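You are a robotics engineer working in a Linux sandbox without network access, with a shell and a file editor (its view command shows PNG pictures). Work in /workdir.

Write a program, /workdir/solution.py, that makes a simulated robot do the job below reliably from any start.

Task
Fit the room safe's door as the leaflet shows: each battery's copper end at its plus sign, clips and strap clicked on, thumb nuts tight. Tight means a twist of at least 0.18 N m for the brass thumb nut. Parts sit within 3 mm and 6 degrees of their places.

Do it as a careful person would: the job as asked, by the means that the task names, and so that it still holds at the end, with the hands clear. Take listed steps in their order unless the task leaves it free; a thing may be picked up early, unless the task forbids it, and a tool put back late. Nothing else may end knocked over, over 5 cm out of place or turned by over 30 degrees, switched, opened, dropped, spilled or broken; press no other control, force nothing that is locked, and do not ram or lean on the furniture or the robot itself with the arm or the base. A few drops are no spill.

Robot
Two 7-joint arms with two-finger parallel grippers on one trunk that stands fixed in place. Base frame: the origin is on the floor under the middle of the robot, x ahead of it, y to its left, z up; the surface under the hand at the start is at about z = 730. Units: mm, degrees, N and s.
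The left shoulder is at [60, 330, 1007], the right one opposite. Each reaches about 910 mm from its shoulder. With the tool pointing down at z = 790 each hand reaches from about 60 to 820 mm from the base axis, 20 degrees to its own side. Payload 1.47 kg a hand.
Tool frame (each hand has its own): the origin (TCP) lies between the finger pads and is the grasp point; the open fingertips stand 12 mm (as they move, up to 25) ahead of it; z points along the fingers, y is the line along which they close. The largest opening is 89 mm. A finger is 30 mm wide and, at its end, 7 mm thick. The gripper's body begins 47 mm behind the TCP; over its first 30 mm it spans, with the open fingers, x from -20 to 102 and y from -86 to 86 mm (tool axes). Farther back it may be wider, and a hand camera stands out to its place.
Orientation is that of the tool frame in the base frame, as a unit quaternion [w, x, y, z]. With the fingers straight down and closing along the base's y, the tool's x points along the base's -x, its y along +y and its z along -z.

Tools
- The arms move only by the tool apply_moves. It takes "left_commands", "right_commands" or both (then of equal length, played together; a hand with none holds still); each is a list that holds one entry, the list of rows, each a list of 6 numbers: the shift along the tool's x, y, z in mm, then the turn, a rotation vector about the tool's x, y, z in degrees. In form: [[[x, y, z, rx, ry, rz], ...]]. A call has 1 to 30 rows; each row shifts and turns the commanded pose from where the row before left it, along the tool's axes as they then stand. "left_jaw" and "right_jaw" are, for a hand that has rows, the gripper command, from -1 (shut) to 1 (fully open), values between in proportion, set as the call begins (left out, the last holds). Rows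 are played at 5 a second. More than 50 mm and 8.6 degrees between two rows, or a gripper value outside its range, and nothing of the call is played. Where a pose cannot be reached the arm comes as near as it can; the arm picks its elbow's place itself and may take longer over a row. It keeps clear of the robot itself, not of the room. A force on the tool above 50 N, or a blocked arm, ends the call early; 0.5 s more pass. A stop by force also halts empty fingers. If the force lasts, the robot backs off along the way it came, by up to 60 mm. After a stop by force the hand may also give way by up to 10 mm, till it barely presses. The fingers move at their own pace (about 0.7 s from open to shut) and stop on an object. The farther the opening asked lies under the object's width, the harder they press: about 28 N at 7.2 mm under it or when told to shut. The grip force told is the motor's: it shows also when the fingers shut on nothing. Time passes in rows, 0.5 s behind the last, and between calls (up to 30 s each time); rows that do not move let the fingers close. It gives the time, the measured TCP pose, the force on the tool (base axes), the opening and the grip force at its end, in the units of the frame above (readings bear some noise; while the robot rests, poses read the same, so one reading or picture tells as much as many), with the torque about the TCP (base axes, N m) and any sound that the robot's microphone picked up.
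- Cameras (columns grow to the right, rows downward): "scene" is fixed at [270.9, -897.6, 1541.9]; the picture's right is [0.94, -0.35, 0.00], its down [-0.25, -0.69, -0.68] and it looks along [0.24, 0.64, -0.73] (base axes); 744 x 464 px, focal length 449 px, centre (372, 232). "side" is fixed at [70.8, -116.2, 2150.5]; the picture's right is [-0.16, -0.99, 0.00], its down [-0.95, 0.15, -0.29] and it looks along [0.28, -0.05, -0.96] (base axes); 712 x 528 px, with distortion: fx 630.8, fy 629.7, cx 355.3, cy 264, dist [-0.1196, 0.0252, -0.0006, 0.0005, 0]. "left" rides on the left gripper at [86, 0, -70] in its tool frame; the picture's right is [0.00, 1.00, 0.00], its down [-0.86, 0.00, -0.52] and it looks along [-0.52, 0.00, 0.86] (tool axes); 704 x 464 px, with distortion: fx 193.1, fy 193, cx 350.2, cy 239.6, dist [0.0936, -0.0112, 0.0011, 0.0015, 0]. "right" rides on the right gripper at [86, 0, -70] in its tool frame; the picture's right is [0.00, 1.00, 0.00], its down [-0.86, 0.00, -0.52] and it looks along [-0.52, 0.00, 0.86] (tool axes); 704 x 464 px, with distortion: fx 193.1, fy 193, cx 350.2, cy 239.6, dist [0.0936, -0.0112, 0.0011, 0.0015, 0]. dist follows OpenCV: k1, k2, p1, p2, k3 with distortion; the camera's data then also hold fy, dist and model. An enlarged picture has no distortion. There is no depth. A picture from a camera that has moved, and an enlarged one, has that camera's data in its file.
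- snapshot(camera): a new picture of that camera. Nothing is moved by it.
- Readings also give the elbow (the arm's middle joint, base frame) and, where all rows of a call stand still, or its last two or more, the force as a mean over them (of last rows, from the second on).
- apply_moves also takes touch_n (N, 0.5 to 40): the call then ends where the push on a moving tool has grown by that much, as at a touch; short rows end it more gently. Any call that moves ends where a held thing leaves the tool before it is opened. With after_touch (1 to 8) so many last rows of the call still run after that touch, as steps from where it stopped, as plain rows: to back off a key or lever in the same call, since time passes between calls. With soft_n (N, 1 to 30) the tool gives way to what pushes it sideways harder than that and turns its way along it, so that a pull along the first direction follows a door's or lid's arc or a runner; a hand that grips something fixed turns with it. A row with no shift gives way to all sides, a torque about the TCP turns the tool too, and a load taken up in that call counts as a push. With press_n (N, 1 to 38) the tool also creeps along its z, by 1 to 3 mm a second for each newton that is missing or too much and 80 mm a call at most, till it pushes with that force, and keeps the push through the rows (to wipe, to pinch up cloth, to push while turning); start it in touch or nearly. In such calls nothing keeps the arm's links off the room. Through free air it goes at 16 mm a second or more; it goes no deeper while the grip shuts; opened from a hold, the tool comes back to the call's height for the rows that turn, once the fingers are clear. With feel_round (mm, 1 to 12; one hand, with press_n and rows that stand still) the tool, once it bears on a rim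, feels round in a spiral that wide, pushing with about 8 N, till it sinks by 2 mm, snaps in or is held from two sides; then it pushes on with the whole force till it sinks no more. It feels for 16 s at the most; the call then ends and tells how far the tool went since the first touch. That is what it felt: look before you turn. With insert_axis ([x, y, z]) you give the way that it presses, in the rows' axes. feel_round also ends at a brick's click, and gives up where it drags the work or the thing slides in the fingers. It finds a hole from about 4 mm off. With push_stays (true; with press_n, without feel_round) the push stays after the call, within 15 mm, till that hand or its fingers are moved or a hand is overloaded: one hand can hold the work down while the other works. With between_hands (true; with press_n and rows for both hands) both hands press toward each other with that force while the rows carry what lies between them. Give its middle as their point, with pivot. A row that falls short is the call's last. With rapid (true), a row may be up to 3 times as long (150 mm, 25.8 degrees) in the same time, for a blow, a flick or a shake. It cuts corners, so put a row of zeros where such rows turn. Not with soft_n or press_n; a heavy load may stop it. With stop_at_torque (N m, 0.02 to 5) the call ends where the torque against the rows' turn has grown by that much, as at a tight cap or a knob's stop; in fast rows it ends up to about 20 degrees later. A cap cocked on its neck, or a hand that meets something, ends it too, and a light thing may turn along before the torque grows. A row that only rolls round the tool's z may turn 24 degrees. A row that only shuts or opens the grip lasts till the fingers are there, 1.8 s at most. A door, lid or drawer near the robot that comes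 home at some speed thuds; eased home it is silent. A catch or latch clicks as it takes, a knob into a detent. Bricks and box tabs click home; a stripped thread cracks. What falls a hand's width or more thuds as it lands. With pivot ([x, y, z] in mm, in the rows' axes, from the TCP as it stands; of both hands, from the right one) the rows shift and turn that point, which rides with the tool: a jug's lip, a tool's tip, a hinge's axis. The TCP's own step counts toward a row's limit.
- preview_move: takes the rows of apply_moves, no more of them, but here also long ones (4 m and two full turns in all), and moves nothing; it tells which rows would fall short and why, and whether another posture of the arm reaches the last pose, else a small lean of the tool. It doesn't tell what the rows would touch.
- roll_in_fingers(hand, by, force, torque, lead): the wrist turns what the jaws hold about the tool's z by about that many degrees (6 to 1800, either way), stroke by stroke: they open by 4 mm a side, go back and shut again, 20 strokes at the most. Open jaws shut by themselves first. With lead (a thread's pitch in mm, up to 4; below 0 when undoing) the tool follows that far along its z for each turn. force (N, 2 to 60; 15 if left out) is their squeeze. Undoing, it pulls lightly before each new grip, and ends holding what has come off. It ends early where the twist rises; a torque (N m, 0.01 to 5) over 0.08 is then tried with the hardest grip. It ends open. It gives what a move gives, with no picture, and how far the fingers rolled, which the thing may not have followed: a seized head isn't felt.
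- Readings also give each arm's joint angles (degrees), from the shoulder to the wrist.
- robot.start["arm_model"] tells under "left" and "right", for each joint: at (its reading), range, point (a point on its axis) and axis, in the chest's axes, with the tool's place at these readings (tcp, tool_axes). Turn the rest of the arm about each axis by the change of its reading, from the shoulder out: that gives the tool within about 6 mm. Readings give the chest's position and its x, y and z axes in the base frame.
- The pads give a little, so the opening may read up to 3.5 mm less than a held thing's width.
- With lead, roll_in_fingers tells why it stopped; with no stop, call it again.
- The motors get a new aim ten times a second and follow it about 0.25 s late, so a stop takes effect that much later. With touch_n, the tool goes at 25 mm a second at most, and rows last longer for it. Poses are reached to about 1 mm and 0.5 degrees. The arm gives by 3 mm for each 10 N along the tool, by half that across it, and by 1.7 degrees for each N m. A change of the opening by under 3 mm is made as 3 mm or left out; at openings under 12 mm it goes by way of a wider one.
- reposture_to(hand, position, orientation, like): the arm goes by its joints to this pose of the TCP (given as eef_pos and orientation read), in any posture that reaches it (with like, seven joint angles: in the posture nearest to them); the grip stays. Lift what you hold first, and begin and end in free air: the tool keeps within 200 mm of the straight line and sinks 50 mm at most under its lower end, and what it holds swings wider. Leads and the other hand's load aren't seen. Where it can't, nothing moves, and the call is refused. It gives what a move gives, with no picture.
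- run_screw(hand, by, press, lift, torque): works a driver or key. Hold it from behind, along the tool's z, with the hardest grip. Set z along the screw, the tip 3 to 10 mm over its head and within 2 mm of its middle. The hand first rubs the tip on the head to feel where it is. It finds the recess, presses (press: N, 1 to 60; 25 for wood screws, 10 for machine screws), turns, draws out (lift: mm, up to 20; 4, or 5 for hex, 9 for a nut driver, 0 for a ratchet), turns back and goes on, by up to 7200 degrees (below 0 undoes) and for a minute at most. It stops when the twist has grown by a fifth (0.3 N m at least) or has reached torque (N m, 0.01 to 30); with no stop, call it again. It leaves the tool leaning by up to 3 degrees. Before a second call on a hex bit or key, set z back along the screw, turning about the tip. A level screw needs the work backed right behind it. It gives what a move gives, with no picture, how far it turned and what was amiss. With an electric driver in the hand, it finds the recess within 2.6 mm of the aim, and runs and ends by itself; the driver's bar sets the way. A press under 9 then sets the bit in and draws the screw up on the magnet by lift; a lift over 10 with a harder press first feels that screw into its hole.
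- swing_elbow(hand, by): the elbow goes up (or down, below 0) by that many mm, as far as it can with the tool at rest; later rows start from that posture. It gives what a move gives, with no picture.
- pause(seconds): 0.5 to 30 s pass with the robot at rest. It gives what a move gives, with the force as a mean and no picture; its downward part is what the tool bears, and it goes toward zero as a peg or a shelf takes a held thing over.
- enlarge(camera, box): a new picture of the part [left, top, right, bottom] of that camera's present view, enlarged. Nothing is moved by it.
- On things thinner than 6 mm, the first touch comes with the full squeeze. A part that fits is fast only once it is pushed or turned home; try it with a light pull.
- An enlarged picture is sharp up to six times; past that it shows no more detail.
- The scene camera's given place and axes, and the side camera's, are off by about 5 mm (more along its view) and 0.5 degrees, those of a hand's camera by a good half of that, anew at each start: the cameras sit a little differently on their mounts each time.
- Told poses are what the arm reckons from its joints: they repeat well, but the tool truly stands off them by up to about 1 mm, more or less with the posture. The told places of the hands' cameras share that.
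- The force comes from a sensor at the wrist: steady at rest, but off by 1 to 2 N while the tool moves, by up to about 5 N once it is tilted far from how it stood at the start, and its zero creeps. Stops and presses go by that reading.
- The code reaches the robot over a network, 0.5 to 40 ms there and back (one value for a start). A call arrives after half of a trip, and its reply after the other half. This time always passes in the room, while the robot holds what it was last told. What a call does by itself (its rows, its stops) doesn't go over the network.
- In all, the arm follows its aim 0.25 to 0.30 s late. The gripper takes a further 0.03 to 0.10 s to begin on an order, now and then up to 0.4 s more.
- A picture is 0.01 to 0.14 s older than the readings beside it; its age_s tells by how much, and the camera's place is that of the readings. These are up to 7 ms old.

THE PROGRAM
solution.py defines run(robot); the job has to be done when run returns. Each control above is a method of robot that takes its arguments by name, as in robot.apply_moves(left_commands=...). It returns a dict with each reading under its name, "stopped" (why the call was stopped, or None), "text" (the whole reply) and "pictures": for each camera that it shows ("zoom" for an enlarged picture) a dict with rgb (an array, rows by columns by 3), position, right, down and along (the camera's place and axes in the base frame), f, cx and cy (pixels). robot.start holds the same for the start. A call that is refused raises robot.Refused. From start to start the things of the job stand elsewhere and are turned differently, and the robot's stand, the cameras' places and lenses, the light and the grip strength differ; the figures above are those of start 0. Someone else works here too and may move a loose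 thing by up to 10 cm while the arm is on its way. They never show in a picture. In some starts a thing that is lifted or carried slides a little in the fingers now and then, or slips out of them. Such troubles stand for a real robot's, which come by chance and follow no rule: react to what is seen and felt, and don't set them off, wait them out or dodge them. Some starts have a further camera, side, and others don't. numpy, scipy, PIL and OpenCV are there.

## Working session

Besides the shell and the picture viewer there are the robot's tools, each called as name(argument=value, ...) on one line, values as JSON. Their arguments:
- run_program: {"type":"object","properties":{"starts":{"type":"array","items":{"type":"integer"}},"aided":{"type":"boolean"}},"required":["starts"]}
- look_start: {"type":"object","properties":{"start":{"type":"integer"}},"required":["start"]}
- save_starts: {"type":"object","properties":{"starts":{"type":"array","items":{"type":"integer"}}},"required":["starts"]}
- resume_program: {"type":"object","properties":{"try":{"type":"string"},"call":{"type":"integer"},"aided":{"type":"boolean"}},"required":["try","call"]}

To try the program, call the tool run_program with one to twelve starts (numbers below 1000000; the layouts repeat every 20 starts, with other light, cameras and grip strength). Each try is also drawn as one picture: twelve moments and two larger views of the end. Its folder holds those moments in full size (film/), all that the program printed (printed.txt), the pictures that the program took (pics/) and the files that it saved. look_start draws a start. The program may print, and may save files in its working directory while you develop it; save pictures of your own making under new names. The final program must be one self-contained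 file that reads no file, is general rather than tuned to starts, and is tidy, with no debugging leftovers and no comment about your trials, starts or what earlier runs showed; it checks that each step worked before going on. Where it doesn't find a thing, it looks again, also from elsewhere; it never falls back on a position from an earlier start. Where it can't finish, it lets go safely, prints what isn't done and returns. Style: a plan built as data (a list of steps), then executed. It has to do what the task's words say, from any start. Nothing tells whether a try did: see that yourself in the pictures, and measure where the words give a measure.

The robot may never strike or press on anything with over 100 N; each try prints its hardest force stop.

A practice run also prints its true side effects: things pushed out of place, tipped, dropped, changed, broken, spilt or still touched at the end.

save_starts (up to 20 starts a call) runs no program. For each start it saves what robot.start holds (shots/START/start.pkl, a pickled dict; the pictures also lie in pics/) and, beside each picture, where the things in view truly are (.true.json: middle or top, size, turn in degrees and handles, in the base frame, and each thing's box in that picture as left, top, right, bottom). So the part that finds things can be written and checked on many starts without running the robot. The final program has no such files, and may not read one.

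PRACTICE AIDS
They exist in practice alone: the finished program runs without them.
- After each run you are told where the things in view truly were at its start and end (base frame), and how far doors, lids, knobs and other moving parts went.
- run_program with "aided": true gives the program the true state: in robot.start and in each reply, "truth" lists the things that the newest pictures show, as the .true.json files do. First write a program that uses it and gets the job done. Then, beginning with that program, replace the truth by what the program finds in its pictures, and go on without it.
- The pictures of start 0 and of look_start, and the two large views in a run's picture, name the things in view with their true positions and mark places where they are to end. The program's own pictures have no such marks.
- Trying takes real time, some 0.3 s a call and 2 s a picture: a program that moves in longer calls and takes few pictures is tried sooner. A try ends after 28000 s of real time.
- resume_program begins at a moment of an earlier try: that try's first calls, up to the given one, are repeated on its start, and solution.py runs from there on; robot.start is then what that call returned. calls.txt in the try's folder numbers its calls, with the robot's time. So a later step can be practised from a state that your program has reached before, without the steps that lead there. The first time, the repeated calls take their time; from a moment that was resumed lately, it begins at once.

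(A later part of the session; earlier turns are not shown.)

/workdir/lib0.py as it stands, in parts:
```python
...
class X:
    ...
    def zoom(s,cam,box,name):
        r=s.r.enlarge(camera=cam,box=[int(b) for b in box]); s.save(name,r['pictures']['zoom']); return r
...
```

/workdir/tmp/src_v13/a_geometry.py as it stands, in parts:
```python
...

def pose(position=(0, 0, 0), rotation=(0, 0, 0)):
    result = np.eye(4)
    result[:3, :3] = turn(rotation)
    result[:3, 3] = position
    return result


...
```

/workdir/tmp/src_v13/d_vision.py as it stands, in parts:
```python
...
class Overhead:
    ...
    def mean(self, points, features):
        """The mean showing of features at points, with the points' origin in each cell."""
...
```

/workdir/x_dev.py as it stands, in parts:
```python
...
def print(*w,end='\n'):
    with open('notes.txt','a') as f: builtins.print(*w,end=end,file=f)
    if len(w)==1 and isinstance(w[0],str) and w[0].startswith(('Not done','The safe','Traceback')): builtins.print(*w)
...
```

View /workdir/tmp/m.png

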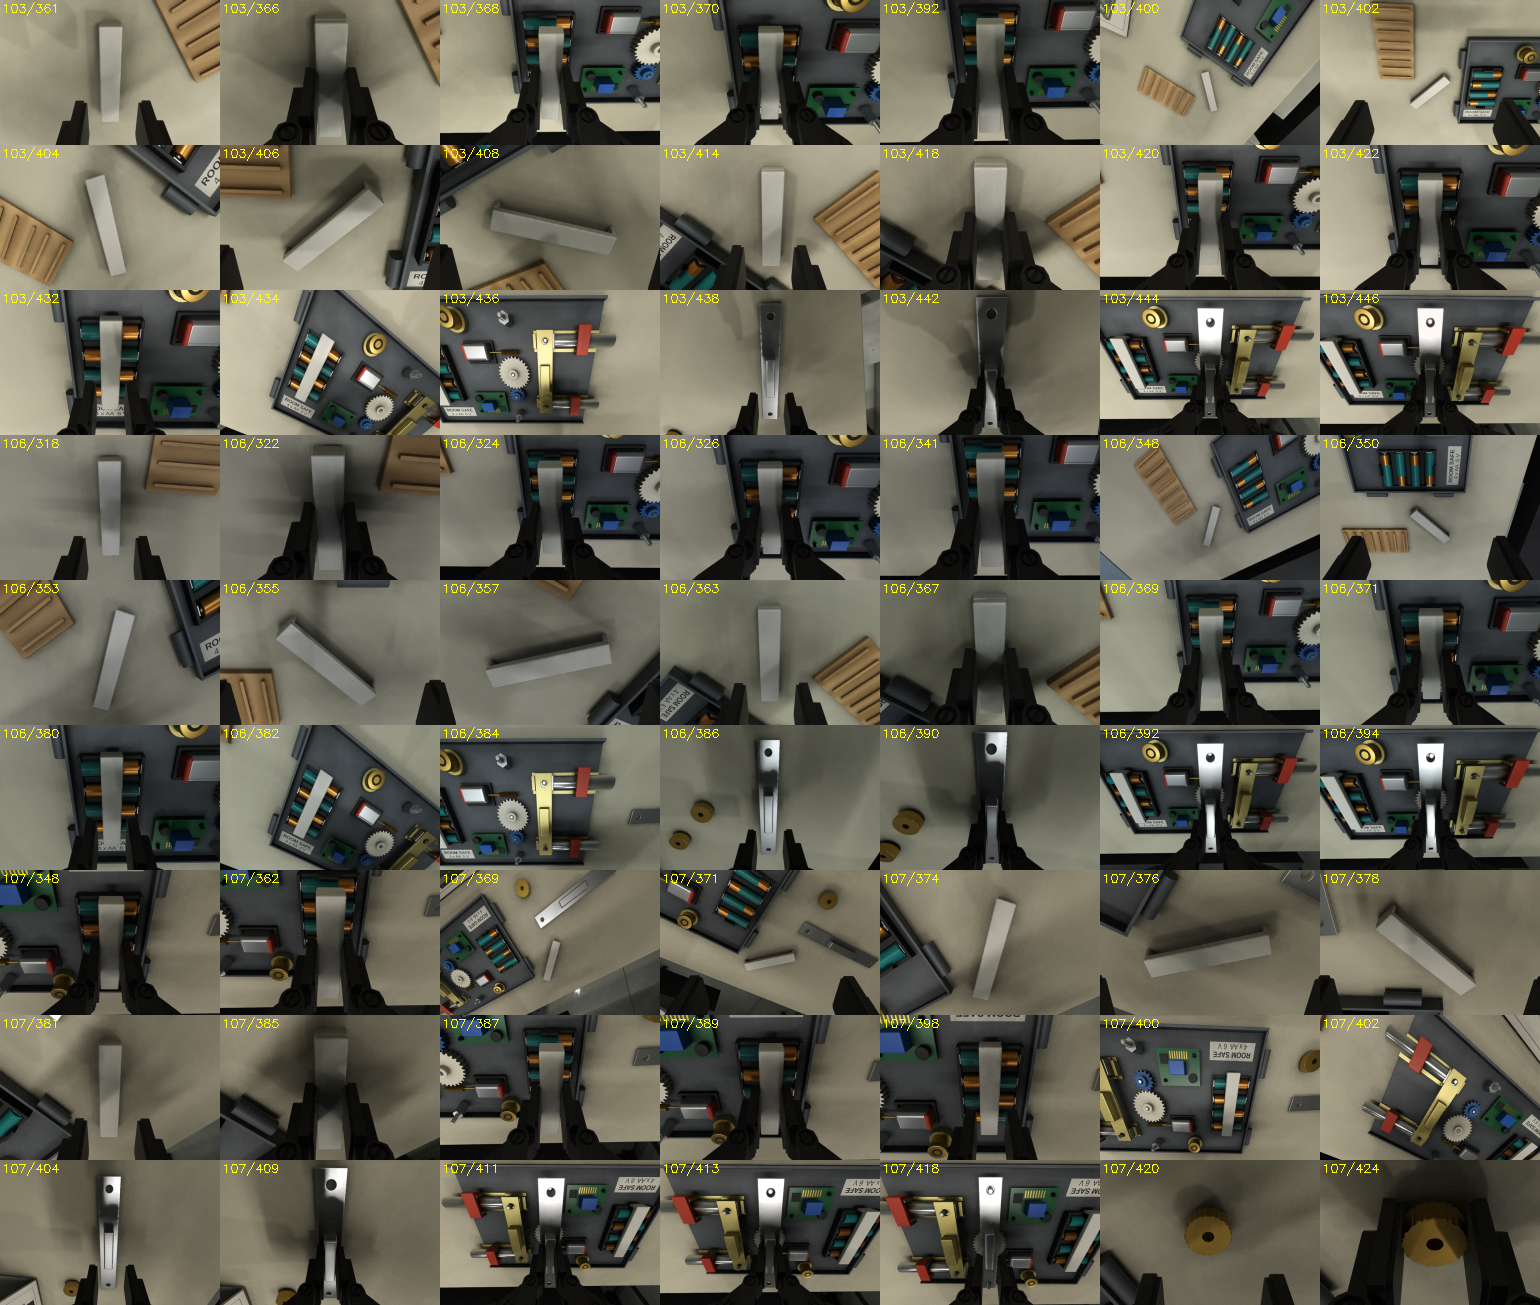

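```bash
cd /workdir && cat runs/042_start109/pics/$(ls runs/042_start109/pics | grep zoom.json | head -1); echo; python - <<'E'
import glob,cv2,numpy as np,os,json
doors={98:(493,-159,-90),99:(381,-293,-88),100:(603,-200,95),101:(437,-167,-177),102:(468,-217,-99),103:(443,-259,-90),104:(478,-225,-84),105:(443,-283,106),106:(393,-159,-90),107:(440,-299,89),108:(390,-336,15),109:(487,-172,-89)}
def rect(f,d,z):
    c=json.load(open(f[:-4]+'.json')); im=cv2.imread(f)
    a=np.radians(d[2]); R=np.array([[np.cos(a),-np.sin(a)],[np.sin(a),np.cos(a)]])
    X,Y=np.meshgrid(np.arange(-143,-67,1/3),np.arange(56,-56,-1/3))
    P=np.dstack([np.dstack([X,Y])@R.T+d[:2],np.full(X.shape,730+z)])-np.array(c['position'])
    w=P@np.array(c['along']); u=c['cx']+c['f']*(P@np.array(c['right']))/w; v=c['cy']+c['f']*(P@np.array(c['down']))/w
    ok=((w>0)&(u>0)&(u<im.shape[1])&(v>0)&(v<im.shape[0])).mean()
    o=cv2.remap(im,u.astype('f4'),v.astype('f4'),cv2.INTER_CUBIC)
    o=(255*(o/255.)**0.7).astype('u1')
    return o,ok
tiles=[]
for s,d in doors.items():
    fs=sorted(glob.glob(f'runs/04[12]_start{s}/pics/*zoom.png'))
    first=next(o for o,ok in (rect(f,d,7.4) for f in fs) if ok>0.95)
    last=next(o for o,ok in (rect(f,d,14) for f in fs[::-1]) if ok>0.9)
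    t=np.hstack([first,last]); cv2.putText(t,str(s),(3,16),0,0.6,(0,255,255),2); tiles.append(t)
cv2.imwrite('tmp/m.png',np.vstack([np.hstack(tiles[k:k+3]) for k in range(0,12,3)]))
E
```

```text
{"position": [569.8, 149.5, 1189.3], "right": [0.0017, -1.0, -0.0022], "down": [-1.0, -0.0017, 0.0048], "along": [-0.0048, 0.0022, -1.0], "f": 983.0, "cx": 353.4, "cy": -49.9, "age_s": 0.017}
```

View /workdir/tmp/m.png

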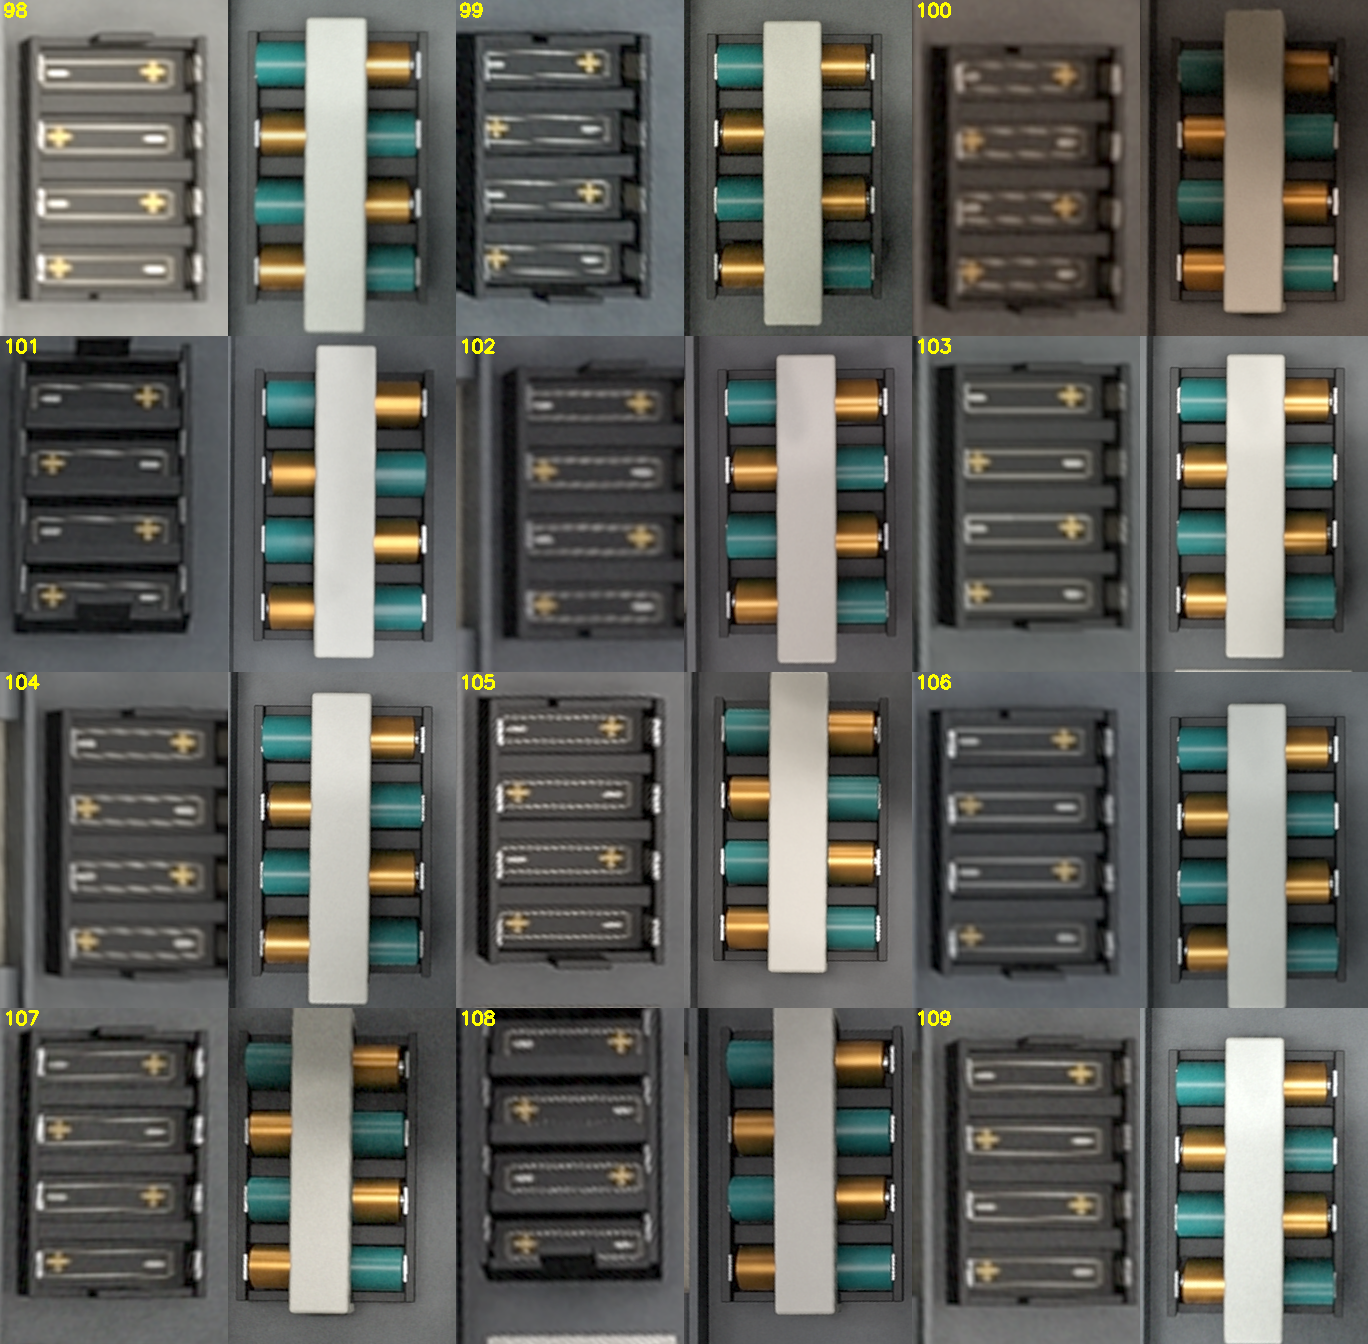

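```bash
cd /workdir && python - <<'E'
import numpy as np
# door; bar bar yoke Lgear Sgear motor board barrel bat*4 bridge clip clip
D={98:"493 -159 -90;541 -278 -90;445 -279 -90;494 -237 90;497 -185 0;460 -184 0;528 -155 -90;443 -131 -90;565 -113 0;482 -54 -90;504 -55 90;527 -54 -90;461 -54 90;493 -185 90;445 -288 90;541 -288 -90",
99:"381 -293 -88;338 -413 -88;434 -410 -88;384 -370 -88;387 -318 0;349 -319 0;415 -288 -88;330 -266 -88;452 -244 0;411 -187 -88;367 -188 -88;344 -189 92;389 -188 92;382 -318 -88;434 -419 92;338 -423 -88",
100:"603 -200 95;545 -85 95;641 -78 95;597 -122 95;597 -175 0;633 -172 0;569 -206 95;655 -224 95;535 -252 0;600 -305 -85;645 -301 -85;579 -307 95;622 -303 95;601 -175 95;544 -76 95;640 -68 95",
101:"437 -167 -177;316 -125 -177;320 -221 -177;360 -171 -177;411 -172 0;410 -135 0;442 -201 -177;463 -116 -177;487 -237 0;540 -150 -177;542 -195 -177;539 -128 3;541 -172 3;411 -167 2;311 -221 -177;306 -126 3",
102:"468 -217 -99;497 -343 -99;403 -327 -99;456 -294 81;468 -243 0;432 -237 0;503 -218 -99;423 -182 -99;546 -182 0;473 -111 -99;517 -119 -98;452 -109 81;495 -116 82;464 -242 81;496 -351 -99;401 -337 81",
103:"443 -260 -90;394 -378 -90;491 -380 -90;442 -337 -90;447 -285 0;410 -285 0;477 -256 -90;393 -232 -90;515 -214 0;411 -156 90;454 -155 90;432 -155 -90;476 -155 -90;442 -284 90;490 -389 90;394 -388 -90",
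104:"478 -225 -84;538 -339 -84;442 -347 -84;485 -301 -84;485 -250 0;448 -253 0;512 -217 -84;426 -202 -84;545 -171 0;457 -121 -84;479 -120 96;501 -117 -84;435 -123 95;481 -250 -84;538 -348 -84;443 -357 -84",
105:"443 -283 106;364 -181 106;456 -155 106;422 -208 106;432 -260 0;468 -250 0;412 -296 106;499 -296 106;386 -347 0;439 -392 106;503 -375 -74;482 -380 106;461 -386 -74;436 -259 105;454 -146 -74;362 -172 -74",
106:"393 -159 -90;345 -278 -90;441 -279 -90;392 -236 -90;396 -184 0;360 -185 0;427 -155 -90;343 -131 -90;465 -112 0;426 -54 -90;359 -55 90;404 -54 90;382 -54 -90;393 -184 90;441 -287 90;345 -287 -90",
107:"441 -300 89;492 -182 89;395 -181 89;443 -224 89;437 -275 0;474 -276 0;406 -303 88;490 -330 89;368 -345 0;405 -404 89;449 -405 89;427 -405 -91;471 -406 -92;441 -275 89;492 -173 -91;396 -170 -91",
108:"390 -335 15;493 -258 15;517 -351 15;465 -315 15;414 -325 0;424 -361 0;378 -303 15;375 -391 15;327 -278 0;292 -373 15;287 -352 -165;298 -394 -165;280 -331 15;415 -329 -165;502 -256 15;527 -349 15",
109:"487 -173 -89;441 -292 -89;537 -292 -89;488 -250 -89;492 -198 0;455 -199 0;521 -168 -89;437 -145 -89;559 -125 0;519 -67 -89;497 -68 91;476 -68 -90;453 -69 91;489 -198 91;537 -301 91;441 -302 -89"}
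names="bar bar yoke lgear sgear motor board barrel bat bat bat bat bridge clip clip".split()
A=[];Y=[]
for s,t in D.items():
    v=np.array([r.split() for r in t.split(';')],float); d=v[0]; a=np.radians(d[2])
    p=(v[1:,:2]-d[:2])@np.array([[np.cos(a),-np.sin(a)],[np.sin(a),np.cos(a)]]); y=(v[1:,2]-d[2]+90)%180-90
    for sl in (slice(0,2),slice(8,12),slice(13,15)): p[sl]=p[sl][np.argsort(p[sl,1])]
    A.append(p);Y.append(y)
A=np.array(A);Y=np.array(Y);m=A.mean(0)
for k,n in enumerate(names): print(f"{n:7}",m[k].round(1),'worst mm',np.linalg.norm(A[:,k]-m[k],axis=1).max().round(1),'' if n in('lgear','sgear','barrel') else f'worst deg {np.abs(Y[:,k]).max()}')
E
head -6 solution.py; grep -n -i "trial\|debug\|earlier\|truth\|aided\|note(\|traceback\|TODO" solution.py; grep -n -i "start" solution.py; grep -n "print(" solution.py; cmp solution.py tmp/final_v13.py && echo unchanged
```

```text
bar     [118.6 -48.1] worst mm 1.4 worst deg 0.0
bar     [119.5  48. ] worst mm 1.3 worst deg 0.0
yoke    [77.3 -0.3] worst mm 1.5 worst deg 0.0
lgear   [25.4  4.1] worst mm 1.1 
sgear   [ 25.2 -32.9] worst mm 1.4 
motor   [-3.9 34.3] worst mm 0.9 worst deg 1.0
board   [-28.4 -49.8] worst mm 0.9 worst deg 0.0
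barrel  [-46.3  72.2] worst mm 0.8 
bat     [-104.6  -32.7] worst mm 1.5 worst deg 0.0
bat     [-104.8  -10.6] worst mm 1.5 worst deg 1.0
bat     [-104.4   11.3] worst mm 1.2 worst deg 1.0
bat     [-104.7   33.5] worst mm 1.3 worst deg 1.0
bridge  [25.2 -0.1] worst mm 1.6 worst deg 1.0
clip    [128.4 -48.3] worst mm 1.1 worst deg 0.0
clip    [128.6  47.7] worst mm 1.2 worst deg 0.0
"""Fit a room safe's door as its leaflet shows.

PLAN, near the end, lists the steps, and a Fitter carries them out. Each thing has a small model of
its edges and colours, which is fitted to the pictures of the hands' cameras. A Planner picks the
hand and the hold for each part, and each step is checked by feel and by sight before the next.
"""
209:    def _along(self, start, end):
210:        count = max(1, round(np.linalg.norm(end - start) / self.step))
211:        return start + np.outer((np.arange(count) + 0.5) / count, end - start)
243:            for start, end, other in runs if weight else ():
244:                if np.linalg.norm(end - start) > 0.6 * self.step:
245:                    self._edge(carry(frame, self._along(start, end)), rotation @ unit(end - start),
275:    def line(self, start, end, normal=UP, weight=1.0):
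276:        start, end = np.array(start, float), np.array(end, float)
277:        self._edge(self._along(start, end), unit(end - start), normal, normal, 0, weight)
283:        for start, end in zip(corners, np.roll(corners, -1, 0)):
284:            self.line(start, end, frame[:3, 2], weight)
805:        kind, start, leeway = self.kind, self.frame, np.array(leeway, float)
811:                                          for frame, shift in ((self.frame, (1, 1)), (start, leeway[:2]))),
1094:        self.reading = robot.start
1095:        chest = pose(robot.start["chest position"])
1096:        chest[:3, :3] = np.array(robot.start["chest axes"]).T
1097:        self.chain = Chain(robot.start["arm_model"][name], chest)
1098:        self.lens = robot.start["pictures"][name]
1159:    def between(self, start, goal, step=48.0):
1161:        (yaw, lean), (last_yaw, last_lean) = yaw_and_lean(start), yaw_and_lean(goal)
1163:        twist = (wrap(self.chain.azimuth(goal) - self.chain.azimuth(start))
1164:                 + self.chain.wrist_turn(goal) - self.chain.wrist_turn(start))
1166:        count = math.ceil(max(np.linalg.norm(goal[:3, 3] - start[:3, 3]) / step,
1168:        return [flat(*(start[:3, 3] * (1 - t) + goal[:3, 3] * t), yaw + twist * t)
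1186:        return self.play([tool for start, goal in zip([self.aim, *goals], goals)
1187:                          for tool in self.between(start, goal, step)], **options)
1279:def footprint(thing):
1290:    return enters(first, footprint(second)) or enters(second, footprint(first))
1443:                self.ground = cv2.convexHull(np.vstack([self.ground, footprint(thing)]))
1484:        outlines = [footprint(thing) for thing in self.fixtures() + self.loose if thing is not but]
2346:                print(f"{left[0].name}: {trouble}")
2357:                print(f"The {arm.name} hand isn't parked: {trouble}")
2364:    print("Not done: " + ", ".join(step.name for step in left) if left else "The safe's door is fitted.")
unchanged
```

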